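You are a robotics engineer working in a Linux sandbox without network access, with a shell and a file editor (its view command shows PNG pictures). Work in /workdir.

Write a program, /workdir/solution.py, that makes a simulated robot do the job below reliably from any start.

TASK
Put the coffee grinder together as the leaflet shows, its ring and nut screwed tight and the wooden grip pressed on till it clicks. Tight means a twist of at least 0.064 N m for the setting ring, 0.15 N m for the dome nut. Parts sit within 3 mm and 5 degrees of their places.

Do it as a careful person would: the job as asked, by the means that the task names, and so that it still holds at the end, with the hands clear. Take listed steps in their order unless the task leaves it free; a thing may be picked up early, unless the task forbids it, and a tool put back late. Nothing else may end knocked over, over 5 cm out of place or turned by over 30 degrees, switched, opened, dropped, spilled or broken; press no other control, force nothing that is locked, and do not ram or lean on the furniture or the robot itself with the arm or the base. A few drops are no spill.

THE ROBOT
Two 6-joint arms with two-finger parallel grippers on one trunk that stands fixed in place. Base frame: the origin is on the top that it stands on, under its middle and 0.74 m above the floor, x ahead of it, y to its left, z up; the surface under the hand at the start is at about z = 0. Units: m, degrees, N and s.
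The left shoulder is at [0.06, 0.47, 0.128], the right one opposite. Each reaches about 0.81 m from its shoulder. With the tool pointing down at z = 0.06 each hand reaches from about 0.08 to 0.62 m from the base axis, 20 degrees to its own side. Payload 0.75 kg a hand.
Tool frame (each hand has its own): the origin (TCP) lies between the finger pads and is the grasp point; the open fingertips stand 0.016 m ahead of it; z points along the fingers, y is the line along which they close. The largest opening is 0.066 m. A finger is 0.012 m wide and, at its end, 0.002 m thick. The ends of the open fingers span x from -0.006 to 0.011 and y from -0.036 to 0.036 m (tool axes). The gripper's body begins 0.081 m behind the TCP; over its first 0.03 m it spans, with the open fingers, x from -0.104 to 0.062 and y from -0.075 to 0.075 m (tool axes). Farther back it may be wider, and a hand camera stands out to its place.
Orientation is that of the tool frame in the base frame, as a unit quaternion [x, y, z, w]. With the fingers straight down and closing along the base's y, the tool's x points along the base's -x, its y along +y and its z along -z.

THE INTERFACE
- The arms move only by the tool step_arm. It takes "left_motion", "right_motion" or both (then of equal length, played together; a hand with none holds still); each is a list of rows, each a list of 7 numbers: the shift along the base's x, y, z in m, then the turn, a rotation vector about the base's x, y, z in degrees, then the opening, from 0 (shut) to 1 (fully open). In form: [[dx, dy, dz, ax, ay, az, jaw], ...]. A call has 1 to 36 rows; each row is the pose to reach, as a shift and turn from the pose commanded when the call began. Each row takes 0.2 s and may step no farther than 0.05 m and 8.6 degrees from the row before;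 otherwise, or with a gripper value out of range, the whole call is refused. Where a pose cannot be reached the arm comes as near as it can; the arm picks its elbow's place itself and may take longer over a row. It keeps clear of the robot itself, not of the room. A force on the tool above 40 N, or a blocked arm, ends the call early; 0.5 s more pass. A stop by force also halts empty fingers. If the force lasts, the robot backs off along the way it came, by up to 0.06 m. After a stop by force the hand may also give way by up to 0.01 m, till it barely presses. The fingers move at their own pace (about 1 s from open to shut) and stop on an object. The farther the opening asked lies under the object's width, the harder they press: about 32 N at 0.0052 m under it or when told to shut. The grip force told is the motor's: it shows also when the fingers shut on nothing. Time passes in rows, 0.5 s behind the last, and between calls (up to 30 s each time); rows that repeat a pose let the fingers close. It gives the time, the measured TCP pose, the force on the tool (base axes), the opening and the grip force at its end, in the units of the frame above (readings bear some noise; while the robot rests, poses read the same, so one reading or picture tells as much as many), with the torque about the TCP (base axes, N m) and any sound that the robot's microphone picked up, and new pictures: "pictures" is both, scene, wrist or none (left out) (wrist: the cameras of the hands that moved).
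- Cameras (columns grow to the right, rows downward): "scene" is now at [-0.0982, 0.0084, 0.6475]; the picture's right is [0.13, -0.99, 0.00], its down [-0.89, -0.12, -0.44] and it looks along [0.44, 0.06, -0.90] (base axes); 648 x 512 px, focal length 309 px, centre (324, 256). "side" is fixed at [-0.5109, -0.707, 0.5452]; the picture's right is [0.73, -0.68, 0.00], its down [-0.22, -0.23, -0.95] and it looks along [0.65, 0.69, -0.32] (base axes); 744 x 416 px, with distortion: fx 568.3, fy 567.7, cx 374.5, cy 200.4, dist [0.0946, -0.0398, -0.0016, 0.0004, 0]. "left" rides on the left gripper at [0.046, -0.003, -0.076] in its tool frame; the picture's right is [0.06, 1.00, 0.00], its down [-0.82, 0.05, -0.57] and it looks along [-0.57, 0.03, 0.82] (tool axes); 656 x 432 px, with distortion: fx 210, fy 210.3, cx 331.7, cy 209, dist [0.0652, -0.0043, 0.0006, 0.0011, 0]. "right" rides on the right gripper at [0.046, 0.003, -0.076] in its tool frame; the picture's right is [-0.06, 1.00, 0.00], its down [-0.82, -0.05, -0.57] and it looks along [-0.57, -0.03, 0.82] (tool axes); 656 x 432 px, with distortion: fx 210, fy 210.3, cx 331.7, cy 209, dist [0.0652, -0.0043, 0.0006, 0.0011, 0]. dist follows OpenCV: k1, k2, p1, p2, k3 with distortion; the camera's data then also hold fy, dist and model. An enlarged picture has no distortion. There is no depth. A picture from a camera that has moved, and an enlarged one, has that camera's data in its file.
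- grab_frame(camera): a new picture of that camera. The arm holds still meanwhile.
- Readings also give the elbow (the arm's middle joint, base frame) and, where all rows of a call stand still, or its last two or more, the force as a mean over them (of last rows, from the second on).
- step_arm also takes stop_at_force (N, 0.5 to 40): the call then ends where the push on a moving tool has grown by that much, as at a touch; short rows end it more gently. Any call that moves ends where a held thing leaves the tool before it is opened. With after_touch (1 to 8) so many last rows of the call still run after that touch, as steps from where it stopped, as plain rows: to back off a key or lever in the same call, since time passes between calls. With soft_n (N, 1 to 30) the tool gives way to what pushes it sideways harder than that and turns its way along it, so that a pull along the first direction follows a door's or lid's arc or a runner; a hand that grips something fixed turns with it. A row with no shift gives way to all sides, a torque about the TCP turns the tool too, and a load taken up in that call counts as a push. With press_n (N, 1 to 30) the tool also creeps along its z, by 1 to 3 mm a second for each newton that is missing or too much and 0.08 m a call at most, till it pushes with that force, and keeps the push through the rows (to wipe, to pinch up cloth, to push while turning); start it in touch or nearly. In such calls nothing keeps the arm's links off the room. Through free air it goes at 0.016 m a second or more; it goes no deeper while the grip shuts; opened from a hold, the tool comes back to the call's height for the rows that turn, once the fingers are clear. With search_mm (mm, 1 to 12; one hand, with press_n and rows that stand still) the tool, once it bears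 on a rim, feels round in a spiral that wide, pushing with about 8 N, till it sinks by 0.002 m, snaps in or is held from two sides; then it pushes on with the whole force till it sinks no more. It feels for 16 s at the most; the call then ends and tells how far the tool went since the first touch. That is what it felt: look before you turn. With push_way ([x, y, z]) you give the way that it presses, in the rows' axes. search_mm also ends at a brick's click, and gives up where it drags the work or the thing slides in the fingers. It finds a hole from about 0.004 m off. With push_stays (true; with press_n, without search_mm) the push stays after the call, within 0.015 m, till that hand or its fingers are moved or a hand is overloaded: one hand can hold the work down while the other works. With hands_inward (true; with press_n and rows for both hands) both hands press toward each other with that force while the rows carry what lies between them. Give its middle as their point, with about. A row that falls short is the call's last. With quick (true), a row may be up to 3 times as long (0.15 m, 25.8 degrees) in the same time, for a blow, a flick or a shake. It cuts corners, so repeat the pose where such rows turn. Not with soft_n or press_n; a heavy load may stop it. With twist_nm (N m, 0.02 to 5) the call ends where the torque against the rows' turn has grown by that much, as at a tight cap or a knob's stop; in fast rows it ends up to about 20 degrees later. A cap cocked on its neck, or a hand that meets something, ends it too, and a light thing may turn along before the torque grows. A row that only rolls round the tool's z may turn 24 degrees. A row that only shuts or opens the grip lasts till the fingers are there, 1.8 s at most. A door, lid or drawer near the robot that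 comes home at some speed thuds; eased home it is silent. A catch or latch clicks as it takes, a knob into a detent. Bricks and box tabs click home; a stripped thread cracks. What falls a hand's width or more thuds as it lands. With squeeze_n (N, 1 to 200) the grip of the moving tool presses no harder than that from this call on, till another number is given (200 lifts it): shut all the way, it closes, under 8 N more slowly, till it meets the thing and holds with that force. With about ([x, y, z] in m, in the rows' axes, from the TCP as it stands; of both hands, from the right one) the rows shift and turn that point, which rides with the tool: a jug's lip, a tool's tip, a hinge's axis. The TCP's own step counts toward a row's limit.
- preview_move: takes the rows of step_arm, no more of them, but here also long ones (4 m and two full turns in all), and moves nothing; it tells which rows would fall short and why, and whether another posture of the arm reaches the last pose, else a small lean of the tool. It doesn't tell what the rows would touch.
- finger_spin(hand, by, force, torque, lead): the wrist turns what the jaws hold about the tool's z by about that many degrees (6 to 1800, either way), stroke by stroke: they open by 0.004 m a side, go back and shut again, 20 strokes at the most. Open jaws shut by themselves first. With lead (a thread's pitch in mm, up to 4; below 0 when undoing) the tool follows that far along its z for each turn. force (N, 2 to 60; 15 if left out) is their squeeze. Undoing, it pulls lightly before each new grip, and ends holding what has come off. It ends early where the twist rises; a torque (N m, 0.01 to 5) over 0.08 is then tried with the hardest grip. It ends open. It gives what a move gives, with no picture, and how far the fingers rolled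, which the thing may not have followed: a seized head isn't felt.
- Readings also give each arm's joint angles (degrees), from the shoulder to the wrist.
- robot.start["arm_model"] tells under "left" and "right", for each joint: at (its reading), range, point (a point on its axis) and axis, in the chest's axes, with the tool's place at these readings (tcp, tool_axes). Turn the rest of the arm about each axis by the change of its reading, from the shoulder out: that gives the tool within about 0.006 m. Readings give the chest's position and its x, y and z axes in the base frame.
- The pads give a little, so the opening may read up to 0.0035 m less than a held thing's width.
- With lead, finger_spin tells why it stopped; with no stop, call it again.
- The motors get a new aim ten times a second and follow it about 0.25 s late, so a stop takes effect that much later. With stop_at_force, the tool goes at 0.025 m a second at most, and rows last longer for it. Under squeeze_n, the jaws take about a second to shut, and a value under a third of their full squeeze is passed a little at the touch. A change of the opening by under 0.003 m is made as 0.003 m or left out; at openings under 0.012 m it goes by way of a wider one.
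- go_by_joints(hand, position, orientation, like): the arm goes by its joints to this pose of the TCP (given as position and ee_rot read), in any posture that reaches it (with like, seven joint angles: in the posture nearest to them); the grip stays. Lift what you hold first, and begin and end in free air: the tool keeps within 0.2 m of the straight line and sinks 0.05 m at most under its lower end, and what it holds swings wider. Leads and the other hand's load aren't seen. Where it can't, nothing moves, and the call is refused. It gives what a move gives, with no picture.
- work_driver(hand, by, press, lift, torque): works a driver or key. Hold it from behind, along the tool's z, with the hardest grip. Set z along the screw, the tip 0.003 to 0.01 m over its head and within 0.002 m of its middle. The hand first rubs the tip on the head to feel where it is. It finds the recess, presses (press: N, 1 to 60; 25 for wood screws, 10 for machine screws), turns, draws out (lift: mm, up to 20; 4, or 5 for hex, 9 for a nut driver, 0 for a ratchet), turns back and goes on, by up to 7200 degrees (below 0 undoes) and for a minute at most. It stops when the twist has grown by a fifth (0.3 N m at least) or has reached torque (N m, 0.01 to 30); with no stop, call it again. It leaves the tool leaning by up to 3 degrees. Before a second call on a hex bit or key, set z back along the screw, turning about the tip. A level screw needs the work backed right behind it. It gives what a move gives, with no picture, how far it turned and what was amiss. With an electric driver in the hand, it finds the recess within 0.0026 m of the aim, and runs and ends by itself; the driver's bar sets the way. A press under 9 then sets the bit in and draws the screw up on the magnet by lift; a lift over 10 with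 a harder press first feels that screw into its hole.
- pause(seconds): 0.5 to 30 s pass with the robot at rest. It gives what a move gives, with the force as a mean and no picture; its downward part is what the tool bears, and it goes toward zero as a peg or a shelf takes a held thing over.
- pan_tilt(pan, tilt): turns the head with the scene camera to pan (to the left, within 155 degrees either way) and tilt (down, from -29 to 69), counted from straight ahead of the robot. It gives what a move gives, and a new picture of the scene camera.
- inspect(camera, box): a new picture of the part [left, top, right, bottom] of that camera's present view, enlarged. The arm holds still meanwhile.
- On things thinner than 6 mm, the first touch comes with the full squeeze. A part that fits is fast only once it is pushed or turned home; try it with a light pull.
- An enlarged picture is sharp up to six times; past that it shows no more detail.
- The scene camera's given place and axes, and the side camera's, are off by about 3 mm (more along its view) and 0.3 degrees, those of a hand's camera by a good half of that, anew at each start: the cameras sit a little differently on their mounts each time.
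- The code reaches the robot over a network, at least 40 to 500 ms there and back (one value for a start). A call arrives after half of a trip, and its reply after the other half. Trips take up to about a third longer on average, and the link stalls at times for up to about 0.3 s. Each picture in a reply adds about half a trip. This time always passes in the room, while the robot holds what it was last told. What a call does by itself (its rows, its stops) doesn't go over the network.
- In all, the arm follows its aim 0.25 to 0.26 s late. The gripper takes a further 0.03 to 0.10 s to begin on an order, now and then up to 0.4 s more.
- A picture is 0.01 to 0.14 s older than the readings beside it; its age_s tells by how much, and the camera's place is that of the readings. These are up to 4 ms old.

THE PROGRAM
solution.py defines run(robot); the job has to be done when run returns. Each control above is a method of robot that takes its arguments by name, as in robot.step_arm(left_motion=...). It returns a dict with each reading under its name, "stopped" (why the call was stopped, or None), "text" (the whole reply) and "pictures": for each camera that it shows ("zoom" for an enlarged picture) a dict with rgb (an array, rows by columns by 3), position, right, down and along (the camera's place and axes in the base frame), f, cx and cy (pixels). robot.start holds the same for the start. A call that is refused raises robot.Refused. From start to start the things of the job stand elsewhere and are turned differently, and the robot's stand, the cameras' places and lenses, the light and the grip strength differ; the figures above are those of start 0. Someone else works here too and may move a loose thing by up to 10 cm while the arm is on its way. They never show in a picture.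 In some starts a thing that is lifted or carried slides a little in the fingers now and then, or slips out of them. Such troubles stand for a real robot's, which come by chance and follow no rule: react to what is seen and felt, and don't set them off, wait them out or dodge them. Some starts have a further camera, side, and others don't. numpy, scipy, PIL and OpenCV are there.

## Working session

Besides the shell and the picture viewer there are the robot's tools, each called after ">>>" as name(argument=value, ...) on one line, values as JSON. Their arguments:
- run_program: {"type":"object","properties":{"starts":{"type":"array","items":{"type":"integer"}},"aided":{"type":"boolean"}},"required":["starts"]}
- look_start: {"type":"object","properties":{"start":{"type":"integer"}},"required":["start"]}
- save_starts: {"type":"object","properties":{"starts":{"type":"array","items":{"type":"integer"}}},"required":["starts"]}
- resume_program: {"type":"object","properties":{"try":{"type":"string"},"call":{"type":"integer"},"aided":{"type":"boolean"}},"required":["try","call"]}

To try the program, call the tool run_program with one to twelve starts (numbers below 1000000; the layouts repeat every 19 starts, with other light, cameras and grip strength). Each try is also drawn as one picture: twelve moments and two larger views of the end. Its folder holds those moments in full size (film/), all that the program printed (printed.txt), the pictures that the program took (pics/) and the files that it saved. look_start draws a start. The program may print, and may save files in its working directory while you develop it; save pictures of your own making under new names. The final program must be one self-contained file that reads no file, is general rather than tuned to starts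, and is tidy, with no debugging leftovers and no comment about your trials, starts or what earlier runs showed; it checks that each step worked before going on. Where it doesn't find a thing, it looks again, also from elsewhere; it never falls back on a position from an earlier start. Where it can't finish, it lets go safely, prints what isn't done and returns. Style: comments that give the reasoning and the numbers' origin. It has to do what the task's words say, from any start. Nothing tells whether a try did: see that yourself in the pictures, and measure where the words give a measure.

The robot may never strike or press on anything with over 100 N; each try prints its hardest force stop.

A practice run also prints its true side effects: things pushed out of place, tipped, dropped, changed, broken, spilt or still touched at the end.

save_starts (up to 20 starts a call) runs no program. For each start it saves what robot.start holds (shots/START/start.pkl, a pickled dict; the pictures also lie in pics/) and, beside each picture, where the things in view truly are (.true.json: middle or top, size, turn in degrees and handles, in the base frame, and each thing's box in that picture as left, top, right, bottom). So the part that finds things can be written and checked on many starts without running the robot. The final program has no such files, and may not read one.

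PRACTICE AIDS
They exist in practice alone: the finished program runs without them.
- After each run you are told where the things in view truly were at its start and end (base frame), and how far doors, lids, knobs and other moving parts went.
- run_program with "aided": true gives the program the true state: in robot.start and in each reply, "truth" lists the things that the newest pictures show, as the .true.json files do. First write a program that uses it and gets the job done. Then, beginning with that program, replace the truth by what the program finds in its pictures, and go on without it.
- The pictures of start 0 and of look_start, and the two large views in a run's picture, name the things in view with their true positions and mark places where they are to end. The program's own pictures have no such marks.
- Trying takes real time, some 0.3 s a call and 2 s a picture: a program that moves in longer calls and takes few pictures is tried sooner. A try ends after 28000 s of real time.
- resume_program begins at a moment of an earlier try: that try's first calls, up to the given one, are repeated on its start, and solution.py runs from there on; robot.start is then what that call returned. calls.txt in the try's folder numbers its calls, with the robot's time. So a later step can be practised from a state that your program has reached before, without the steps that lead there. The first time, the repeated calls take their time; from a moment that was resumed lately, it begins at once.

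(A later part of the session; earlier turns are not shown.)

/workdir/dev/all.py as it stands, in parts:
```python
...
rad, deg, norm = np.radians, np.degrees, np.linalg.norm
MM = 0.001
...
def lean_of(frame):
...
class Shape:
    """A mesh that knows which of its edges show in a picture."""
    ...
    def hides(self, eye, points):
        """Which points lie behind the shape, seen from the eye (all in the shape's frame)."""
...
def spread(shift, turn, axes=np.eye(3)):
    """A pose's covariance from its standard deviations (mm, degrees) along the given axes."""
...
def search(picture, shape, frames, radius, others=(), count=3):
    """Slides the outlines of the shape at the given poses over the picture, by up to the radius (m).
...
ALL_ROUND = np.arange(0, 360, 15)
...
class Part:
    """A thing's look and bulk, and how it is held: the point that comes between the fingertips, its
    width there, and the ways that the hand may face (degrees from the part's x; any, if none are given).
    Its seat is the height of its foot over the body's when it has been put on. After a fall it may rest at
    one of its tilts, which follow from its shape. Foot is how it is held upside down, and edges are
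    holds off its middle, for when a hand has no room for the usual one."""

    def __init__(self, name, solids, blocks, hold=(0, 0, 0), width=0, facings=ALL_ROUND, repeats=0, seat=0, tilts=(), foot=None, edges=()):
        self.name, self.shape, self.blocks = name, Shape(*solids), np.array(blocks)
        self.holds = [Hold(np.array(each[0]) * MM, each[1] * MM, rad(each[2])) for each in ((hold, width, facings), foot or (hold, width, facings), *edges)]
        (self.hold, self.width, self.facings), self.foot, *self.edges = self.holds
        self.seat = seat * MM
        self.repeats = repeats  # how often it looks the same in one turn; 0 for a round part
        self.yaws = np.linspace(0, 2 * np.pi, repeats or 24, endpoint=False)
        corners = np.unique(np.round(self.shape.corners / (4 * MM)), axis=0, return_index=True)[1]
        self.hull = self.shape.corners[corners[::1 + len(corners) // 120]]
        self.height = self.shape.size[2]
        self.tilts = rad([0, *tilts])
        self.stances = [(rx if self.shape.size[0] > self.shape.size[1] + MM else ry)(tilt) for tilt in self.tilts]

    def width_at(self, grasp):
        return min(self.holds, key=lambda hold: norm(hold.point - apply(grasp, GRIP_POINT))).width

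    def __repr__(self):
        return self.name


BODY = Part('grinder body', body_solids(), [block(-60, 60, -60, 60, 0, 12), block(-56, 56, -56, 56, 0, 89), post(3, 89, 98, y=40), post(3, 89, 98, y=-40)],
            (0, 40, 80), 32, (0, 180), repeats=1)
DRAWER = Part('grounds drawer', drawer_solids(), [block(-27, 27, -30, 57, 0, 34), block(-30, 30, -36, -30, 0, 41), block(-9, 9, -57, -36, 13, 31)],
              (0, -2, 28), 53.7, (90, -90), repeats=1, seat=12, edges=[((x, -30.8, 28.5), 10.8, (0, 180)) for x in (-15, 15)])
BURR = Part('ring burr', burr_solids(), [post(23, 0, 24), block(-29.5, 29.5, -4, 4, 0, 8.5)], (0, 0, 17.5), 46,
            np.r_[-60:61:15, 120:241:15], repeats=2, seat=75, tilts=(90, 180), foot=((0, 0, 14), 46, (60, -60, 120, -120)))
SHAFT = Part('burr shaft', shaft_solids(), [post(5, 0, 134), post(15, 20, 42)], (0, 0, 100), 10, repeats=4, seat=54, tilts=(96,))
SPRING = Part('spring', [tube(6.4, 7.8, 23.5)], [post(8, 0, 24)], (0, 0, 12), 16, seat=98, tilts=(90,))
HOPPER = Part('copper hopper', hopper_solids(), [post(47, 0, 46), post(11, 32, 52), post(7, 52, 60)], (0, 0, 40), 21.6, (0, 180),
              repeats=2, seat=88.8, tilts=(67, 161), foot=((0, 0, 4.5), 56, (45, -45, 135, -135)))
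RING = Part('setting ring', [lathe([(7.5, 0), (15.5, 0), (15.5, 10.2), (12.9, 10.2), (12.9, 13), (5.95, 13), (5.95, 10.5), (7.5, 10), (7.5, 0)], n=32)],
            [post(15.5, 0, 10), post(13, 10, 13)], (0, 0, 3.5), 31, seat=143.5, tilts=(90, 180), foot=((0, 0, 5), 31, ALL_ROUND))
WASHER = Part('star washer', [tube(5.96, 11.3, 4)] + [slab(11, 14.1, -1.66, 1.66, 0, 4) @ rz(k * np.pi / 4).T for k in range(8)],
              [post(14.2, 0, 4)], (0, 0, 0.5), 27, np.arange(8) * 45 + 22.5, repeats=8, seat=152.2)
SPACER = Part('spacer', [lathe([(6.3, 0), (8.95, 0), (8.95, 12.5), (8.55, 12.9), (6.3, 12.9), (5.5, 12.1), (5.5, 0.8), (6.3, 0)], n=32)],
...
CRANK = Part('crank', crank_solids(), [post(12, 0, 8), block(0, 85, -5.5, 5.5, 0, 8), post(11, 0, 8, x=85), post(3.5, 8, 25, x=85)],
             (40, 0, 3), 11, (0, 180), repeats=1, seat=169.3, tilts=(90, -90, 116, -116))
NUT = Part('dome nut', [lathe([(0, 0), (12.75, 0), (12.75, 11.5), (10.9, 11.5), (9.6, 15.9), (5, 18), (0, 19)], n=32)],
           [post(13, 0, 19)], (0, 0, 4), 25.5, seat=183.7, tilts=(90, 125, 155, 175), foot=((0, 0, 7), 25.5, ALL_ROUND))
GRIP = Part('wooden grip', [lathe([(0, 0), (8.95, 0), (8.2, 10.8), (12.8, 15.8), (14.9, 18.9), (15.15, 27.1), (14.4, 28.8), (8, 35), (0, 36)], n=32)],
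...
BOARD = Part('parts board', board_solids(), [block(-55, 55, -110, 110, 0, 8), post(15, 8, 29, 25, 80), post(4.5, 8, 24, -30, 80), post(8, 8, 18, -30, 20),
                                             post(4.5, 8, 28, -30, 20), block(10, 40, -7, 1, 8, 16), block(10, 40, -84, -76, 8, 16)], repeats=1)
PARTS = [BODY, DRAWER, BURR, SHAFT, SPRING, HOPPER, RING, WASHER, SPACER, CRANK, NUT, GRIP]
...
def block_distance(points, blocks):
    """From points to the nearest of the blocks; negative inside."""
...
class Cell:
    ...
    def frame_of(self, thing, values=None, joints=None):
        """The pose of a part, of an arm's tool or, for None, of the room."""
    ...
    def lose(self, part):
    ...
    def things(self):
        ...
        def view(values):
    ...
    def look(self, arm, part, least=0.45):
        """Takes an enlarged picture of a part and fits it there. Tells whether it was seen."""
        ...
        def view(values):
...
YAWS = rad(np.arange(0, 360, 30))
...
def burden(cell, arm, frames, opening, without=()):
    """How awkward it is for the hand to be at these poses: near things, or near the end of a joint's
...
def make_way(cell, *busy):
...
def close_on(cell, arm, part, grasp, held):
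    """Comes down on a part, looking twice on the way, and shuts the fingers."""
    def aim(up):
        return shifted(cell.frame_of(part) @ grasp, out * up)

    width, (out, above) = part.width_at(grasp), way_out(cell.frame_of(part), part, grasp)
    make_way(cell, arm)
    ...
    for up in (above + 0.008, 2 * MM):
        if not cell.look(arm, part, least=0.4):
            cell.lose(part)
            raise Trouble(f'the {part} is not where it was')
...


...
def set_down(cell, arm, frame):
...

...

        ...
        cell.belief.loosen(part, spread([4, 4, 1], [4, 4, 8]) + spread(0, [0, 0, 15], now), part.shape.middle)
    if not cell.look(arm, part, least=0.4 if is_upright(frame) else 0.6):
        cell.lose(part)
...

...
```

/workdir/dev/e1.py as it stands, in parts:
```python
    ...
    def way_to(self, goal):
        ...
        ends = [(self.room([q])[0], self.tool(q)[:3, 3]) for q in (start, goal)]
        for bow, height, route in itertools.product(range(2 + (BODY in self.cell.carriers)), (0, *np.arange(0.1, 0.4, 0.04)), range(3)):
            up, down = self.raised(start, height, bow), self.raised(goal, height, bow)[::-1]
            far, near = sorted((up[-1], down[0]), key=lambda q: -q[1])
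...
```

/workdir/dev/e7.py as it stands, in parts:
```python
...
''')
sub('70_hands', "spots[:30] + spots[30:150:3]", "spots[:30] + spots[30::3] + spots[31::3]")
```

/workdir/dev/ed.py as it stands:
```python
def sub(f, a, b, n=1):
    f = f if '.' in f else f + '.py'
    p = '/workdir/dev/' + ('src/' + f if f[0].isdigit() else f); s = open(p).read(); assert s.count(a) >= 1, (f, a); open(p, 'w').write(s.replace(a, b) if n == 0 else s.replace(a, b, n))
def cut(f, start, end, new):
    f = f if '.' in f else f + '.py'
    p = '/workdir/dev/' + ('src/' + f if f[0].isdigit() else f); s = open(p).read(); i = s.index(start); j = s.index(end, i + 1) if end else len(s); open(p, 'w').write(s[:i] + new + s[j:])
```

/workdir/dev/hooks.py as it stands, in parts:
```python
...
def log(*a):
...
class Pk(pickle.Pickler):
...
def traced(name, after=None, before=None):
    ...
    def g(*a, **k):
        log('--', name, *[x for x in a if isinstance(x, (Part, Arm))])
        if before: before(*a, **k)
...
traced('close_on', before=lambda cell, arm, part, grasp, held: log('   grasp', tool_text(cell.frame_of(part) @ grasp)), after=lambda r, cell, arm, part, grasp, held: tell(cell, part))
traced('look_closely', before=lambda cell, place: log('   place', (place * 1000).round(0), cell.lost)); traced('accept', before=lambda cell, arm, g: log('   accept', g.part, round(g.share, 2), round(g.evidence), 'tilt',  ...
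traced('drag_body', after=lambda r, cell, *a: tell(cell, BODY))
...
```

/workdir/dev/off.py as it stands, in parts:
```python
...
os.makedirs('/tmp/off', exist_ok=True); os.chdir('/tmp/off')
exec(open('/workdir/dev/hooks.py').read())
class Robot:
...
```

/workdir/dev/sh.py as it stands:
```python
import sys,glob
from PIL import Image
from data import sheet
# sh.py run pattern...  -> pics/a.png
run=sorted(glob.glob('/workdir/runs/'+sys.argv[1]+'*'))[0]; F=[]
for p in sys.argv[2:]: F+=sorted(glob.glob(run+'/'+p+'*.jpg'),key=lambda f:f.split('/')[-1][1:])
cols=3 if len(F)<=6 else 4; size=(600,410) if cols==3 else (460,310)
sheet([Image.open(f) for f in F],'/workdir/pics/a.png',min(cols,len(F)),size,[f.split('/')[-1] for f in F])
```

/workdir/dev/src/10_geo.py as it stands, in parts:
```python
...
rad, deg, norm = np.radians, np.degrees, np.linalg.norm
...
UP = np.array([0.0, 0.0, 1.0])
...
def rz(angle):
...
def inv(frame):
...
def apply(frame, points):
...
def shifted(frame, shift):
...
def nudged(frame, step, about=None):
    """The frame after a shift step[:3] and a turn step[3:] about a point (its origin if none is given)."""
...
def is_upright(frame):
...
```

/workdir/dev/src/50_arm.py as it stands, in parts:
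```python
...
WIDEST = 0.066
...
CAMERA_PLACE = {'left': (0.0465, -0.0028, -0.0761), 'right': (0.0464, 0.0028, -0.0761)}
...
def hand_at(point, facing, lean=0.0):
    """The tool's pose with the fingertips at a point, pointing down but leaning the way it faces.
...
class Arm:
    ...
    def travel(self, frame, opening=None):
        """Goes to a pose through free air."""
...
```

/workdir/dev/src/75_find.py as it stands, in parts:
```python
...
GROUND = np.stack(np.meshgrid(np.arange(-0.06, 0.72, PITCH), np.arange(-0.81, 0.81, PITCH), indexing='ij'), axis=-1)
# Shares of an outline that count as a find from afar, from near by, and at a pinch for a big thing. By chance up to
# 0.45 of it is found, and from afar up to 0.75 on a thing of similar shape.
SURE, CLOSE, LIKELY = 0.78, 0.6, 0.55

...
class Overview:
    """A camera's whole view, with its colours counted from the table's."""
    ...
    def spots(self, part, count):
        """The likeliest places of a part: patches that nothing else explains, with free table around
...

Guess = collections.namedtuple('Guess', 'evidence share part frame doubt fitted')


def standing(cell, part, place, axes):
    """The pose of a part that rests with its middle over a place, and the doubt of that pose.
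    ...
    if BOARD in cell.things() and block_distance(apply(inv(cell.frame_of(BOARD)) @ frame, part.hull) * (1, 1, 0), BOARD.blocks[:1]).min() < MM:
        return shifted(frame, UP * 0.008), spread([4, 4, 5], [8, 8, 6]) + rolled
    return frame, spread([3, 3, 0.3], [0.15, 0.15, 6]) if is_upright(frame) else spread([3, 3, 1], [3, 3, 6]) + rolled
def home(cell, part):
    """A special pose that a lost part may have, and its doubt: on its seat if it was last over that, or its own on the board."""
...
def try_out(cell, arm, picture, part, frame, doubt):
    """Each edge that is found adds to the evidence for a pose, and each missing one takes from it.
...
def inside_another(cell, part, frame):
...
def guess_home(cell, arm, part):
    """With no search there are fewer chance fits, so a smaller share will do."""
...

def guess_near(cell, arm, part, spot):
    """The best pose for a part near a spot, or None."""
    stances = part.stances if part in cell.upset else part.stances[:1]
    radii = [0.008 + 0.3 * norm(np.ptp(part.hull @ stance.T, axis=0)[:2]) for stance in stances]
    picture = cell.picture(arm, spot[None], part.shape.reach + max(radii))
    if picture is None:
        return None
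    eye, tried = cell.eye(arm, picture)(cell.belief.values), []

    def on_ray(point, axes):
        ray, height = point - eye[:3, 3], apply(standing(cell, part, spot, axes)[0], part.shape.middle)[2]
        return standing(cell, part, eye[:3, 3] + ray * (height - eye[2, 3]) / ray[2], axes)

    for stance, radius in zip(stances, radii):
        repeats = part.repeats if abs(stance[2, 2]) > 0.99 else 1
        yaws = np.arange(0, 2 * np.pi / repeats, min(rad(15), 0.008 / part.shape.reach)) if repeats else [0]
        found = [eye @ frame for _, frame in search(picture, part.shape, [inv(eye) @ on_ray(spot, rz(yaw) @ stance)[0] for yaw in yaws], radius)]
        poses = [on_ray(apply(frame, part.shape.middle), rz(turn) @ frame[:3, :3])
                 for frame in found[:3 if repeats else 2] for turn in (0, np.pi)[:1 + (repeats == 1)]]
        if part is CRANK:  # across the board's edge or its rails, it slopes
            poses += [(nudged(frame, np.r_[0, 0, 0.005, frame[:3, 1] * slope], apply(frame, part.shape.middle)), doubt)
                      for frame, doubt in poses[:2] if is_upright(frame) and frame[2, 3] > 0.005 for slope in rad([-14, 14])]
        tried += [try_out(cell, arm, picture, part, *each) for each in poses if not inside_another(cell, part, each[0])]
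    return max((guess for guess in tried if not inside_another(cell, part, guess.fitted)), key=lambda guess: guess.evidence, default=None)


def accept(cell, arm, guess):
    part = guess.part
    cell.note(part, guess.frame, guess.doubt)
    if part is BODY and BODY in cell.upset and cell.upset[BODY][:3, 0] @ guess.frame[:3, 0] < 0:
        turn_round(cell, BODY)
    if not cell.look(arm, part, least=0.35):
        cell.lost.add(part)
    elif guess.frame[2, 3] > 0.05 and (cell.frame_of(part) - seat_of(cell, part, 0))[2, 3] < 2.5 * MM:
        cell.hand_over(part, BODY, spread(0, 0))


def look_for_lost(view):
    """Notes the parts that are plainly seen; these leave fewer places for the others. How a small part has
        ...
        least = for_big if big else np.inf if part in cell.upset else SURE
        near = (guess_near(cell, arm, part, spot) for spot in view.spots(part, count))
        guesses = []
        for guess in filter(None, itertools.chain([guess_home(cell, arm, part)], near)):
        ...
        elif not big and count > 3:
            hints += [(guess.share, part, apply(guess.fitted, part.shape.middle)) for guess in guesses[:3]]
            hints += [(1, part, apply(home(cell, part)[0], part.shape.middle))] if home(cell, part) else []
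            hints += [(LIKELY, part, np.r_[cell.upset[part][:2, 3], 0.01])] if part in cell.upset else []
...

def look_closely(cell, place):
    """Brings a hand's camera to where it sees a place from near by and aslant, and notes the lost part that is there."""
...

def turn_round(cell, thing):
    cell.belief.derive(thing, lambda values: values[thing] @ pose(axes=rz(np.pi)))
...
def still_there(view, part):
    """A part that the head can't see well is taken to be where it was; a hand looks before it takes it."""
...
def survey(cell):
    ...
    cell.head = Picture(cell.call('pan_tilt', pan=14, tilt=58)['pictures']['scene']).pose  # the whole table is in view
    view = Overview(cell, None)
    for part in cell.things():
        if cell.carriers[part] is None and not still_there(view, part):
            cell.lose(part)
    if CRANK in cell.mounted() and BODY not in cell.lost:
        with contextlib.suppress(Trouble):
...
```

```bash
cd /workdir; awk '/^\[14[3-9]\||^\[15[0-9]\||^\[16[0-2]\||^\[19[2-9]\||^\[2[01][0-9]\|/' runs/029_start72/log.txt | grep -v "fit scene" | cut -c1-170 | head -70; cd dev; python3 sh.py 029_start72 f014[4-9] f015 f016[0-2] f019[3-9] f020 f021[0-2]
```

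```text
[143|207]   fit left spring 0.65 chi 1 sd 3.9 d [ 3.6 -0.2  1. ] [0.6 2.7 6.3] f0143_2_l_spring.jpg
[143|207] -- turn_up spring
[143|207] -- close_on left hand spring
[143|207]    grasp lean 6 facing -210
[144|215]   move l n=6 at [163.1  54.3  44.7] miss [ 1.7 -0.5 -0.7] [ 0.  -0.1  0.2] F [1.4, -5.2, 0.4] w 32.2
[145|215]   fit left spring 0.60 chi 0 sd 1.8 d [ 0.3 -0.2  0.2] [-0.2  1.5  0.7] f0145_3_l_spring.jpg
[146|217]   move l n=2 at [158.3  56.4  25.3] miss [-0.7  0.8  1.9] [-0.   0.  -0.4] F [-0.1, 1.6, 0.7] w 32.2
[147|217]   fit left spring 0.52 chi 0 sd 0.3 d [ 0.2 -0.1  0. ] [0.1 0.2 0.2] f0147_4_l_spring.jpg
[148|219]   move l n=2 at [156.5  56.7   5.7] miss [-0.8  0.1 -0.3] [-0.   0.3 -0.1] F [-0.6, 1.1, -0.8] w 32.2
[149|220]   move l n=1 at [157.8  57.3   4.6] miss [0.6 0.6 0.5] [0. 0. 0.] F [-0.2, 1.0, -0.8] w 32.2
[150|222] spring: believed [168.3  51.2   7.2] yaw -112.2 lean 91.2 | true(150) [163.  58.  -3.] yaw 61.0 tilt 90 top 0.02
[151|224]   move l n=4 at [158.6  56.2  36.5] miss [ 0.7 -1.  -0.3] [0.  0.  0.2] F [0.9, -4.3, -0.1] w 15.0
[152|224]   fit left spring 0.70 chi 0 sd 1.4 d [-0.   0.2 -0.2] [-0.2  0.1 -0.2] f0152_5_l_spring.jpg
[152|224] -- set_down left hand
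[153|229]   move l n=17 at [159.3  59.7  35.7] miss [-0.3 -0.2  0.3] [-0.1 -0.  -0.1] F [-0.5, -0.3, -1.0] w 15.0
[154|229]   fit left spring 0.73 chi 0 sd 1.0 d [ 0.1  0.4 -0.3] [ 1.3 -0.1  0.1] f0154_6_l_spring.jpg
[155|231]   move l n=2 at [160.   60.2  12.8] miss [ 0.5  0.3 -0.4] [ 0.   0.1 -0.1] F [-0.4, 0.0, -1.3] w 15.0
[155|231] -- lower left hand
[156|232]   move l n=1 at [160.2  59.9   8.7] miss [0.6 0.1 0.9] [-0.3 -0.1  0.1] F [0.5, -1.7, 0.5] w 15.0
[157|234]   move l n=1 at [160.2  59.    4.9] miss [ 0.6 -0.7  2.1] [-0.5 -0.2  0.2] F [0.0, 0.5, 3.3] w 15.0
[158|235]   move l n=1 at [160.2  58.9   4.9] miss [ 0.6 -0.8  2.6] [-0.5 -0.2  0.2] F [0.4, 0.6, 0.4] w 15.0
[158|235]    lowered to -0.4
[160|238]   move l n=3 at [163.1  63.3  28.8] miss [-0.   0.4 -0.5] [-0.1  0.1  0.2] F [1.8, -2.0, -1.1] w 25.1
[161|240]   move l n=2 at [163.1  63.4  48.8] miss [-0.   0.1 -0. ] [-0.  0.  0.] F [-0.3, -0.4, -0.6] w 25.1
[162|240]   fit left spring 0.57 chi 1 sd 4.1 d [-3.2 -0.4  0.5] [ 1.9  0.9 -0.4] f0162_7_l_spring.jpg
[162|240] TROUBLE the spring did not stay where it was put
[162|240] -- back_off
[192|266]   fit left spring 0.61 chi 4 sd 3.1 d [1.8 3.9 2.3] [ 3.5 -1.5 -0.8] f0192_5_l_spring.jpg
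[192|266] spring: believed [158.   71.1   8.2] yaw 89.6 lean 93.9 | true(192) [163.  60.  -3.] yaw -179.0 tilt 90 top 0.02
[192|266] grinder body: believed [191.6 210.6  -0.4] yaw -1.8 lean 0.1 | true(192) [195. 210.   0.] yaw 178.0 tilt 0 top 0.098
[192|266] crank: believed [161.1 -90.7  14.8] yaw 143.7 lean 8.5 | true(192) [165.9 -89.6   0. ] yaw 144.0 tilt 8 top 0.039
[192|266] spring: believed [158.   71.1   8.2] yaw 89.6 lean 93.9 | true(192) [163.  60.  -3.] yaw -179.0 tilt 90 top 0.02
[192|266] -- put_down
[192|266] -- turn_up spring
[192|266] -- close_on left hand spring
[192|266]    grasp lean -4 facing -90
[193|273]   move l n=6 at [158.4  57.7  44.4] miss [ 0.3  1.1 -0.6] [ 0.3 -0.  -0. ] F [0.0, -0.1, -0.6] w 32.0
[194|273]   fit left spring 0.63 chi 0 sd 1.9 d [-0.1 -0.6 -0.3] [-0.2  0.4 -0.7] f0194_6_l_spring.jpg
[195|275]   move l n=2 at [158.2  57.7  23.6] miss [ 0.2 -0.9  0.5] [-0.  -0.1  0.1] F [-0.1, -0.3, 0.3] w 32.0
[196|275]   fit left spring 0.45 chi 0 sd 0.3 d [0.  0.1 0. ] [ 0.  -0.1 -0.1] f0196_7_l_spring.jpg
[197|277]   move l n=2 at [157.7  59.8   5.7] miss [-0.3  0.  -0.8] [-0.2 -0.1  0.1] F [-0.6, 1.4, 0.5] w 32.0
[198|278]   move l n=1 at [157.7  60.1   4.8] miss [-0.3  0.2  0.3] [0.1 0.1 0.1] F [-0.2, 1.3, 0.2] w 32.0
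[199|280] spring: believed [157.6  71.7   8.3] yaw 94.1 lean 93.7 | true(199) [163.  60.  -3.] yaw -179.0 tilt 90 top 0.02
[200|282]   move l n=4 at [157.8  60.6  34. ] miss [ 0.2  0.5 -2.8] [0.6 0.1 0. ] F [-0.2, -0.1, -0.3] w 15.2
[201|282]   fit left spring 0.64 chi 1 sd 1.4 d [-0.3  0.2  1.5] [ 0.7  0.7 -0.1] f0201_8_l_spring.jpg
[201|282] -- set_down left hand
[202|286]   move l n=14 at [159.1  59.8  36. ] miss [-0.1 -0.2 -0.4] [-0.1 -0.  -0. ] F [-0.1, 1.4, -1.2] w 15.2
[203|286]   fit left spring 0.63 chi 1 sd 1.0 d [ 0.1 -0.7  1.2] [-0.2  0.1  0.9] f0203_9_l_spring.jpg
[204|288]   move l n=2 at [159.3  60.3  17.7] miss [0.3 0.3 1.8] [-0.3  0.1 -0. ] F [0.1, -1.8, 0.1] w 15.2
[204|288] -- lower left hand
[205|290]   move l n=1 at [159.   60.7  12.4] miss [-0.   0.7 -0.3] [-0.   0.2 -0. ] F [0.4, -0.6, 0.3] w 15.2
[206|291]   move l n=1 at [159.3  59.3   8.2] miss [ 0.3 -0.7  0.5] [-0.3  0.1 -0. ] F [0.7, -4.0, -0.3] w 15.2
[207|293]   move l n=1 at [158.8  60.3   5.4] miss [-0.2  0.3  0.6] [-0.3  0.1 -0. ] F [-0.7, 4.2, -1.9] w 15.2
[207|293]    lowered to -2.3
[209|296]   move l n=3 at [158.6  61.3  28.8] miss [ 0.1  0.3 -1.7] [0.2 0.  0. ] F [0.1, -1.9, -0.3] w 25.3
[210|297]   move l n=2 at [158.5  61.   48.8] miss [-0.1 -0.2  0. ] [-0.1 -0.   0. ] F [-0.5, -0.9, -0.8] w 25.3
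[211|297]   fit left spring 0.45 chi 0 sd 4.2 d [-1.1  0.  -0.6] [-0.6 -0.2 -0.7] f0211_0_l_spring.jpg
[211|297] TROUBLE the spring did not stay where it was put
[211|297] -- back_off
[213|306]   move l n=29 at [230.8 678.7 302.2] miss [-1.7 -2.5  5.1] [ 0.8 -0.5 -0.2] F [0.0, -0.6, -0.4] w 25.3
[213|306] -- survey
```

View /workdir/pics/a.png

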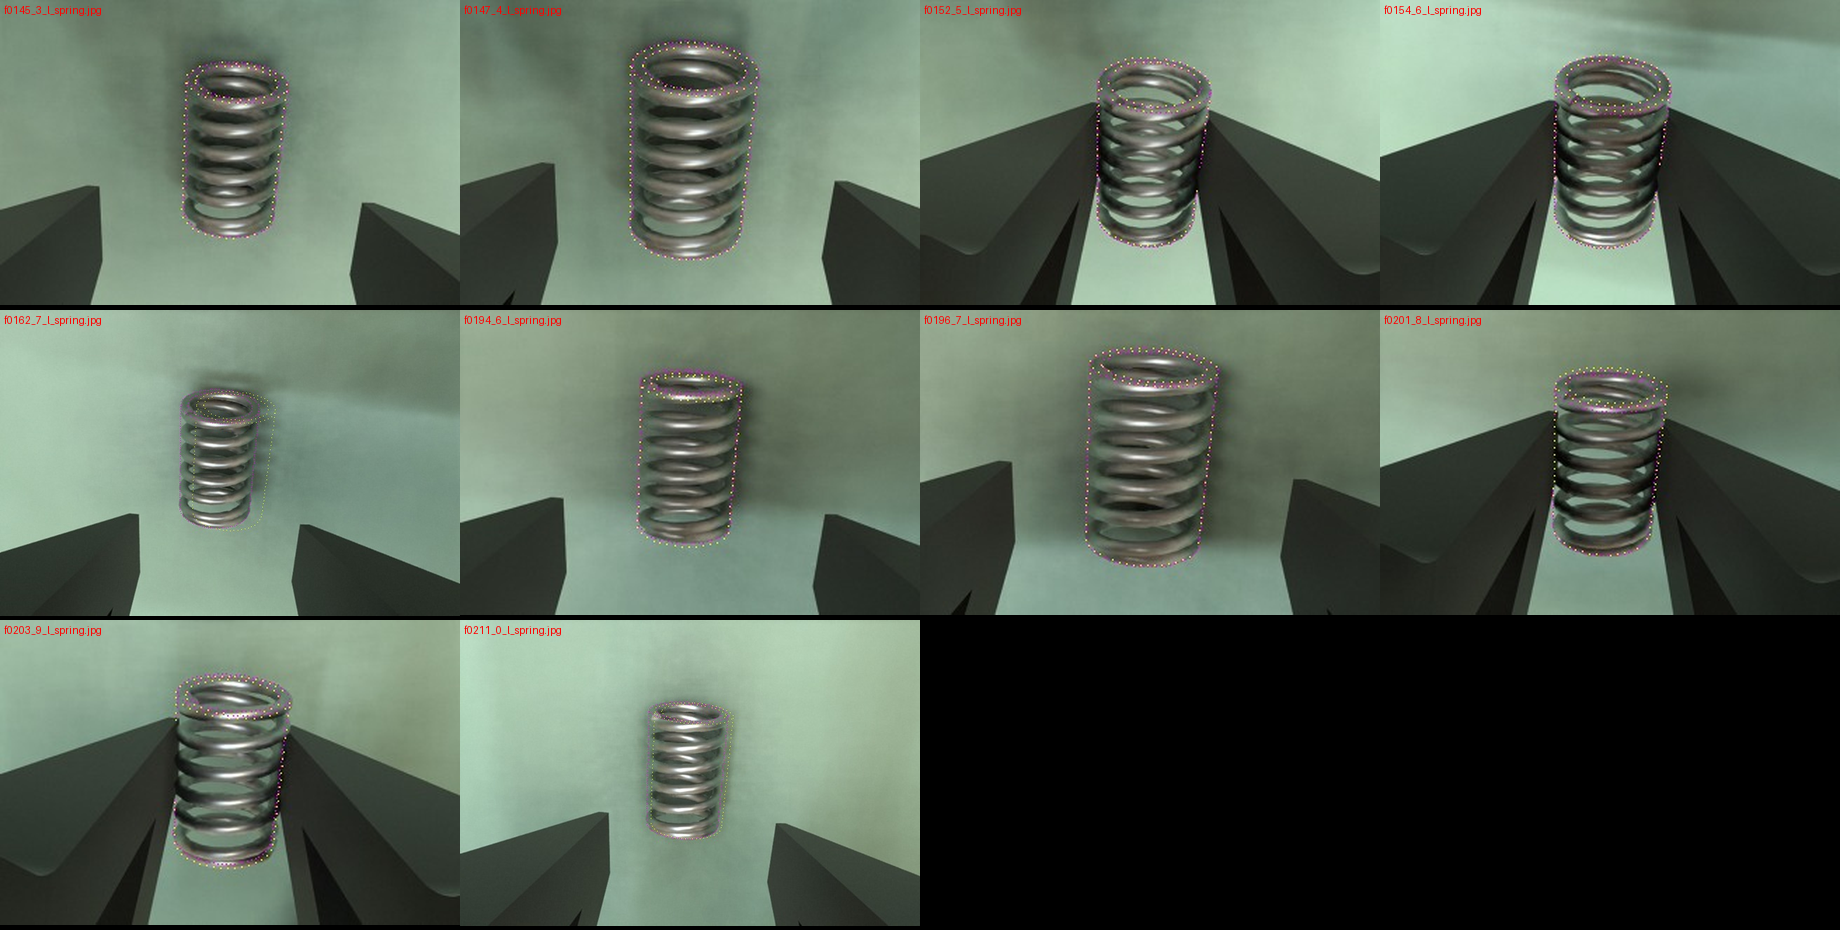

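```bash
cd /workdir/dev; cat src/10_geo.py | sed -n 1,99p; cat > e2.py <<'EOF'
from ed import *
# lower carries
sub('50_arm', """        for bow, height, route in itertools.product(range(2 + (BODY in self.cell.carriers)), (0, *np.arange(0.1, 0.4, 0.04)), range(3)):
""", """        ways = itertools.product(range(2 + (BODY in self.cell.carriers)), (0, *np.arange(0.1, 0.4, 0.04)), range(3))
        if self.load:  # it is carried low, so that it doesn't fall far should it slip
            ways = sorted(ways, key=lambda way: 0.03 * way[0] + max(way[1], 0.3 * (way[2] == 2)))
        for bow, height, route in ways:
""")
# thresholds
sub('30_parts', """    holds off its middle, for when a hand has no room for the usual one.\"\"\"

    def __init__(self, name, solids, blocks, hold=(0, 0, 0), width=0, facings=ALL_ROUND, repeats=0, seat=0, tilts=(), foot=None, edges=()):
        self.name, self.shape, self.blocks = name, Shape(*solids), np.array(blocks)
""", """    holds off its middle, for when a hand has no room for the usual one. Shows is the least share
    of its outline that is found from near by; coils, knurls and bright metal hide much of it.\"\"\"

    def __init__(self, name, solids, blocks, hold=(0, 0, 0), width=0, facings=ALL_ROUND, repeats=0, seat=0, tilts=(), foot=None, edges=(), shows=0.6):
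        self.name, self.shape, self.blocks, self.shows = name, Shape(*solids), np.array(blocks), shows
""")
sub('30_parts', "for x in (-15, 15)])", "for x in (-15, 15)], shows=0.55)")
sub('30_parts', "seat=54, tilts=(96,))", "seat=54, tilts=(96,), shows=0.48)")
sub('30_parts', "seat=98, tilts=(90,))", "seat=98, tilts=(90,), shows=0.44)")
sub('30_parts', "(45, -45, 135, -135)))", "(45, -45, 135, -135)), shows=0.48)")
sub('30_parts', "foot=((0, 0, 5), 31, ALL_ROUND))", "foot=((0, 0, 5), 31, ALL_ROUND), shows=0.53)")
sub('30_parts', "repeats=8, seat=152.2)", "repeats=8, seat=152.2, shows=0.48)")
sub('30_parts', "foot=((0, 0, 7), 25.5, ALL_ROUND))", "foot=((0, 0, 7), 25.5, ALL_ROUND), shows=0.53)")
sub('70_hands', "least=0.4 if is_upright(frame) else 0.6)", "least=0.4 if is_upright(frame) else part.shows)")
sub('70_hands', "        if not cell.look(arm, part, least=0.4):\n            cell.lose(part)", "        if not cell.look(arm, part, least=min(0.4, part.shows - 0.1)):\n            cell.lose(part)")
sub('75_find', """# Shares of an outline that count as a find from afar, from near by, and at a pinch for a big thing. By chance up to
# 0.45 of it is found, and from afar up to 0.75 on a thing of similar shape.
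SURE, CLOSE, LIKELY = 0.78, 0.6, 0.55""", """# Shares of an outline that count as a find from afar, and at a pinch for a big thing. By chance up to 0.45 of it is
# found, and up to 0.75 on print or on a thing of similar shape.
SURE, LIKELY = 0.78, 0.55""")
cut('75_find', "def guess_near(", "def accept(", '''def guess_near(cell, arm, part, spot):
    """The best pose near a spot for each way in which the part may rest."""
    stances = part.stances if part in cell.upset else part.stances[:1]
    radii = [0.008 + 0.3 * norm(np.ptp(part.hull @ stance.T, axis=0)[:2]) for stance in stances]
    picture = cell.picture(arm, spot[None], part.shape.reach + max(radii))
    if picture is None:
        return []
    eye, guesses = cell.eye(arm, picture)(cell.belief.values), []

    def on_ray(point, axes):
        ray, height = point - eye[:3, 3], apply(standing(cell, part, spot, axes)[0], part.shape.middle)[2]
        return standing(cell, part, eye[:3, 3] + ray * (height - eye[2, 3]) / ray[2], axes)

    for stance, radius in zip(stances, radii):
        repeats = part.repeats if abs(stance[2, 2]) > 0.99 else 1
        yaws = np.arange(0, 2 * np.pi / repeats, min(rad(15), 0.008 / part.shape.reach)) if repeats else [0]
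        found = [eye @ frame for _, frame in search(picture, part.shape, [inv(eye) @ on_ray(spot, rz(yaw) @ stance)[0] for yaw in yaws], radius)]
        poses = [on_ray(apply(frame, part.shape.middle), rz(turn) @ frame[:3, :3])
                 for frame in found[:3 if repeats else 2] for turn in (0, np.pi)[:1 + (repeats == 1)]]
        for frame, _ in poses[:2]:
            # A long part slopes where one end lies on the board's edge, on a rail or on another part.
            if is_upright(frame) and (part is CRANK and frame[2, 3] > 0.005 or part in (CRANK, DRAWER) and part in cell.upset and arm):
                across = frame[:3, int(part is CRANK)]
                poses += [(nudged(frame, np.r_[0, 0, 0.005, across * slope], apply(frame, part.shape.middle)), ASLANT) for slope in rad([-12, 12])]
        tried = [try_out(cell, arm, picture, part, *each) for each in poses if not inside_another(cell, part, each[0])]
        guesses += sorted((guess for guess in tried if not inside_another(cell, part, guess.fitted)), key=lambda guess: guess.evidence)[-1:]
    return sorted(guesses, key=lambda guess: -guess.evidence)


def guess_again(cell, arm, guess):
    """Tries a guess from another side, where a chance fit or the wrong way up doesn't hold."""
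    picture = cell.picture(arm, apply(guess.fitted, guess.part.hull), 0.01)
    again = try_out(cell, arm, picture, guess.part, guess.fitted, guess.doubt) if picture else guess._replace(share=0)
    return again._replace(share=(guess.share + again.share) / 2)


''')
sub('75_find', "        return shifted(frame, UP * 0.008), spread([4, 4, 5], [8, 8, 6]) + rolled", "        return shifted(frame, UP * 0.008), ASLANT + rolled")
sub('75_find', "'evidence share part frame doubt fitted')\n", "'evidence share part frame doubt fitted')\nASLANT = spread([4, 4, 5], [8, 8, 6])\n")
sub('75_find', """        near = (guess_near(cell, arm, part, spot) for spot in view.spots(part, count))
""", """        near = (guess for spot in view.spots(part, count) for guess in guess_near(cell, arm, part, spot)[:1])
""")
sub('75_find', """            hints += [(guess.share, part, apply(guess.fitted, part.shape.middle)) for guess in guesses[:3]]
""", """            places = [(guess.share, apply(guess.fitted, part.shape.middle)) for guess in guesses]
            hints += [(share - in_clutter(cell, place), part, place) for share, place in places[:4]]
""")
cut('75_find', "def look_closely(", "def turn_round(", '''def close_views(cell, place):
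    """Brings a hand's camera to where it sees a place from near by and aslant, and then to another side of it."""
    marks, options = place + 0.015 * np.array([(1, 0, 0), (-1, 0, 0), (0, 1, 0), (0, -1, 0)]), []
    backs = {thing: inv(cell.frame_of(thing)) for thing in cell.things()}
    for arm, height, facing, lean in itertools.product(cell.arms, (0.07, 0.14, 0.22), YAWS, rad([0, 30])):
        frame = hand_at(place + rz(facing) @ (-0.7 * height, 0, height), facing, lean)
        cost = burden(cell, arm, [frame, shifted(frame, -UP * 0.02)], WIDEST)
        if cost < np.inf and not arm.load:
            hidden = [thing.shape.hides(apply(back @ frame, CAMERA_PLACE[arm.name]), apply(back, marks)) for thing, back in backs.items()]
            options.append((cost + 12 * height + 4 * np.mean(np.any(hidden, axis=0)), facing, arm, frame))
    while options:
        _, facing, arm, frame = min(options, key=lambda option: option[0])
        make_way(cell, arm)
        arm.travel(frame, WIDEST)
        yield arm
        options = [(option[0] + (option[2] is not arm), *option[1:]) for option in options if np.cos(option[1] - facing) < 0.3]


def look_closely(cell, place):
    """Notes the lost part that is at a place, if there is one. At a draw it is taken to be on its foot."""
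    def merit(guess):
        return guess.share - guess.part.shows - 0.2 * in_clutter(cell, place)

    views, guesses = close_views(cell, place), []
    arm = next(views, None)
    for part in sorted(cell.lost - {BODY, BOARD}, key=PARTS.index) if arm else ():
        if home(cell, part) and norm((home(cell, part)[0][:3, 3] - place)[:2]) < 0.02:
            guesses.append(guess_home(cell, arm, part))
        if place[2] < 0.08:
            guesses += guess_near(cell, arm, part, place)
    guesses = [guess for guess in guesses if guess and merit(guess) > -0.08]
    if guesses:
        arm = next(views, arm)
        best = max((guess_again(cell, arm, guess) for guess in guesses), key=lambda guess: merit(guess) + 0.05 * is_upright(guess.frame))
        if merit(best) > 0:
            accept(cell, arm, best)


''')
sub('75_find', "def look_for_lost(view):", '''def in_clutter(cell, place):
    """Whether something taller than any loose part stands there. Its print and edges give chance fits."""
    return len(cell.clutter) > 0 and bool(block_distance(np.r_[place[:2], 0.11], cell.clutter) < 0.005)


def look_for_lost(view):''')
sub('75_find', """    view = Overview(cell, None)
    for part in cell.things():
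        if cell.carriers[part] is None and not still_there(view, part):
            cell.lose(part)
""", """    view = Overview(cell, None)
    for part in cell.things():
        if cell.carriers[part] is None and not still_there(view, part):
            cell.lose(part)
""")
EOF
python3 e2.py; sed -n '/^def survey/,$p' src/75_find.py
```

```text
import collections
import contextlib
import copy
import functools
import itertools

import numpy as np
import cv2
from scipy.spatial.transform import Rotation

rad, deg, norm = np.radians, np.degrees, np.linalg.norm
MM = 0.001
UP = np.array([0.0, 0.0, 1.0])


# ---------------------------------------------------------------------------------------------
# Poses, as 4 x 4 matrices
# ---------------------------------------------------------------------------------------------

def rot(vector):
    return cv2.Rodrigues(np.asarray(vector, float))[0]


def rotvec(matrix):
    sine = np.array([matrix[2, 1] - matrix[1, 2], matrix[0, 2] - matrix[2, 0], matrix[1, 0] - matrix[0, 1]]) / 2
    if np.trace(matrix[:3, :3]) > 2.999:  # the filter asks for very many tiny turns
        return sine
    return Rotation.from_matrix(matrix[:3, :3]).as_rotvec()


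def pose(position=(0, 0, 0), axes=None):
    out = np.eye(4)
    out[:3, 3] = position
    if axes is not None:
        out[:3, :3] = axes
    return out


def rx(angle):
    c, s = np.cos(angle), np.sin(angle)
    return np.array([[1, 0, 0], [0, c, -s], [0, s, c]])


def ry(angle):
    c, s = np.cos(angle), np.sin(angle)
    return np.array([[c, 0, s], [0, 1, 0], [-s, 0, c]])


def rz(angle):
    c, s = np.cos(angle), np.sin(angle)
    return np.array([[c, -s, 0], [s, c, 0], [0, 0, 1]])


def inv(frame):
    return pose(-frame[:3, :3].T @ frame[:3, 3], frame[:3, :3].T)


def apply(frame, points):
    return np.asarray(points, float) @ frame[:3, :3].T + frame[:3, 3]


def shifted(frame, shift):
    return pose(frame[:3, 3] + shift, frame[:3, :3])


def nudged(frame, step, about=None):
    """The frame after a shift step[:3] and a turn step[3:] about a point (its origin if none is given)."""
    about = frame[:3, 3] if about is None else about
    turn = rot(step[3:])
    return pose(turn @ (frame[:3, 3] - about) + about + step[:3], turn @ frame[:3, :3])


def gap(start, end):
    """The step that takes one frame to another, in the form that nudged() takes."""
    return np.r_[end[:3, 3] - start[:3, 3], rotvec(end[:3, :3] @ start[:3, :3].T)]


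def wrap(angle, period=2 * np.pi):
    return (angle + period / 2) % period - period / 2


def unit(vector):
    return np.asarray(vector, float) / (norm(vector, axis=-1, keepdims=True) + 1e-12)


def bearing(vector):
    return np.arctan2(vector[1], vector[0])


def yaw_of(frame):
    return bearing(frame[:3, 0])


def lean_of(frame):
    return np.arccos(np.clip(frame[2, 2], -1, 1))


def is_upright(frame):
    return lean_of(frame) < rad(30)
def survey(cell):
    """Checks that all loose things are where they were, and looks for those that are missing: with the
    head, then from near by at each likely place, then from one vantage point after another."""
    make_way(cell)
    cell.head = Picture(cell.call('pan_tilt', pan=14, tilt=58)['pictures']['scene']).pose  # the whole table is in view
    view = Overview(cell, None)
    for part in cell.things():
        if cell.carriers[part] is None and not still_there(view, part):
            cell.lose(part)
    if CRANK in cell.mounted() and BODY not in cell.lost:
        with contextlib.suppress(Trouble):
            see_crank(cell, None)
    hints, tour, looked_at = look_for_lost(view), vantage_points(cell), []
    while True:
        cell.clutter = view.clutter()
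        for arm in cell.arms:
            if not arm.calibrated and {BODY, BOARD} - cell.lost:
                calibrate(cell, arm)
        missing = cell.lost - {BOARD}
        if not missing:
            return
        hints = [(part, place) for part, place in hints if part in missing and all(norm(place - other) > 0.015 for other in looked_at)]
        if hints and len(looked_at) < 20:
            looked_at.append(hints[0][1])
            with contextlib.suppress(Trouble):
                look_closely(cell, looked_at[-1])
            continue
        arm, frame = next(tour, (None, None))
        if not arm:
            raise Missing(f'the {" and the ".join(map(str, missing))} cannot be found')
        make_way(cell, arm)
        arm.travel(frame, WIDEST)
        hints = look_for_lost(Overview(cell, arm))
```

```bash
cd /workdir/dev; cat > e3.py <<'EOF'
from ed import *
cut('75_find', "def in_clutter(", "def look_for_lost(", '''def in_clutter(cell, guess):
    """Whether a guess lies at something much bigger than its part, whose print and edges give chance fits."""
    middle, radius = apply(guess.fitted, guess.part.shape.middle) * (1, 1, 0), 2 * guess.part.shape.reach + 0.01
    around = np.array([middle + rz(yaw) @ (radius, 0, 0.01) for yaw in YAWS])
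    return len(cell.clutter) > 0 and bool(np.mean(block_distance(around, cell.clutter) < MM) > 0.3)


''')
sub('75_find', """            places = [(guess.share, apply(guess.fitted, part.shape.middle)) for guess in guesses]
            hints += [(share - in_clutter(cell, place), part, place) for share, place in places[:4]]
""", """            hints += [(guess.share - in_clutter(cell, guess), part, apply(guess.fitted, part.shape.middle)) for guess in guesses[:4]]
""")
sub('75_find', "0.2 * in_clutter(cell, place)", "0.2 * in_clutter(cell, guess)")
sub('hooks.py', "traced('turn_up');", "traced('guess_again', after=lambda r, cell, arm, g: log('   again', g.part, 'tilt', round(deg(lean_of(g.frame))), round(g.share, 2), '->', round(r.share, 2), in_clutter(cell, r))); traced('turn_up');")
sub('hooks.py', "        log('--', name, *[x", "        if name != 'guess_again': log('--', name, *[x")
EOF
python3 e3.py; grep -n "CLOSE" src/*.py; (python3 dry.py 0 1 2 3 4 5 6 7 8 9 > /tmp/d1.txt 2>&1 &  python3 dry.py 10 11 12 13 14 15 16 17 18 > /tmp/d2.txt 2>&1; wait); cat /tmp/d1.txt /tmp/d2.txt | cut -c1-420
```

```text
0 (0.35,0.11,-63) body:l0 DRAG(0.31,0.07,177) drawer:l-15 burr:l-30 shaft:r30 spring:r30 hopper:l30 ring:l-15 TROUBLE the setting ring does not come tight | 323s cpu 14
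1 (0.33,0.19,117) body:l0 DRAG(0.29,0.05,157) drawer:l45 ASIDE(0.12,0.16,180) drawer:l30 burr:l0 shaft:r30 spring:r30 hopper:l30 ring:r30 TROUBLE the setting ring does not come tight | 352s cpu 15
2 (0.28,0.04,-51) body:l0 DRAG(0.27,0.05,-151) drawer:l15 burr:l0 shaft:r15 spring:r15 hopper:l0 ring:r-30 TROUBLE the setting ring does not come tight | 328s cpu 10
3 (0.22,0.13,-86) body:l0 DRAG(0.21,0.11,-166) drawer:l0 ASIDE(0.20,0.30,-150) drawer:l30 burr:l-30 shaft:r30 spring:r30 hopper:l0 ring:l0 TROUBLE the setting ring does not come tight | 329s cpu 11
4 (0.37,0.14,-82) crank:l-30 ASIDE(0.12,0.16,150) spacer:l-15 ASIDE(0.14,0.08,90) body:l0 DRAG(0.27,0.05,178) drawer:l-15 burr:l0 shaft:r15 spring:l0 hopper:l0 ring:l0 TROUBLE the setting ring does not come tight | 355s cpu 43
5 (0.32,0.03,-7) body:l0 DRAG(0.23,0.03,153) drawer:l-15 burr:l-15 shaft:r15 spring:r15 hopper:l0 ring:r-30 TROUBLE the setting ring does not come tight | 346s cpu 13
6 (0.27,0.02,-100) body:l0 DRAG(0.23,0.03,-160) drawer:l15 burr:l-30 shaft:r15 spring:r15 hopper:l0 ring:l0 TROUBLE the setting ring does not come tight | 320s cpu 10
7 (0.26,0.13,-19) body:l0 DRAG(0.21,0.13,1) drawer:l-15 burr:l0 shaft:r30 spring:l0 hopper:l30 ring:l0 TROUBLE the setting ring does not come tight | 316s cpu 11
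8 (0.33,0.09,-15) body:l0 DRAG(0.31,0.05,-155) drawer:l15 burr:l0 shaft:r30 spring:r30 hopper:l0 ring:r30 TROUBLE the setting ring does not come tight | 334s cpu 11
9 (0.32,0.08,-84) body:l0 DRAG(0.33,0.09,-124) drawer:l-15 burr:l0 shaft:r30 spring:r30 hopper:l0 ring:l30 TROUBLE the setting ring does not come tight | 319s cpu 9
10 (0.14,0.24,68) crank:r15 ASIDE(0.14,-0.20,120) nut:r-15 ASIDE(0.14,-0.04,60) body:l0 DRAG(0.21,0.09,88) drawer:l-15 burr:l0 shaft:r30 spring:l0 hopper:l0 ring:l0 TROUBLE the setting ring does not come tight | 358s cpu 13
11 (0.29,0.05,8) body:l0 DRAG(0.31,0.07,-132) drawer:l15/ burr:l0 shaft:r30 spring:r30 hopper:l-15 ring:l0 TROUBLE the setting ring does not come tight | 313s cpu 11
12 (0.20,0.16,-178) body:l0 DRAG(0.21,0.13,-178) drawer:l-15 burr:l0 shaft:r30 spring:l0 hopper:l0 ring:l15 TROUBLE the setting ring does not come tight | 313s cpu 7
13 (0.33,0.20,119) body:l0 DRAG(0.21,0.15,99) drawer:l45/ burr:l-15 shaft:l15 spring:l0 hopper:l0 ring:l0 TROUBLE the setting ring does not come tight | 307s cpu 15
14 (0.18,0.10,118) ring:l0 ASIDE(0.36,-0.02,180) body:l0 DRAG(0.21,0.09,118) drawer:l-15 burr:l0 shaft:r30 spring:l0 hopper:l0 ring:l0 TROUBLE the setting ring does not come tight | 333s cpu 9
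15 (0.20,0.21,178) spring:l-15 ASIDE(0.14,0.02,-150) ring:r15 ASIDE(0.28,-0.04,-120) body:l0 DRAG(0.21,0.13,178) drawer:l30 burr:l0 shaft:r30 spring:l-15 hopper:l15 ring:l0 TROUBLE the setting ring does not come tight | 369s cpu 16
16 (0.20,-0.01,126) body:l0 DRAG(0.21,-0.03,146) drawer:l-15 burr:l0 shaft:r15 spring:r0 hopper:r30 ring:l15 TROUBLE the setting ring does not come tight | 325s cpu 9
17 (0.40,0.33,-29) burr:l-30 ASIDE(0.08,0.16,-30) hopper:l-30 ASIDE(0.12,-0.10,-150) ring:r15 ASIDE(0.42,-0.06,0) body:l0 DRAG(0.21,0.07,-169) drawer:l0 ASIDE(0.18,0.26,-60) drawer:l15 burr:l30 shaft:r15 spring:l0 hopper:l30 ring:r15 TROUBLE the setting ring does not come tight | 441s cpu 58
18 (0.31,0.08,34) body:l0 DRAG(0.29,0.05,-146) drawer:l30/ burr:l0 shaft:r30 spring:r30 hopper:l15 ring:l0 TROUBLE the setting ring does not come tight | 321s cpu 14
```

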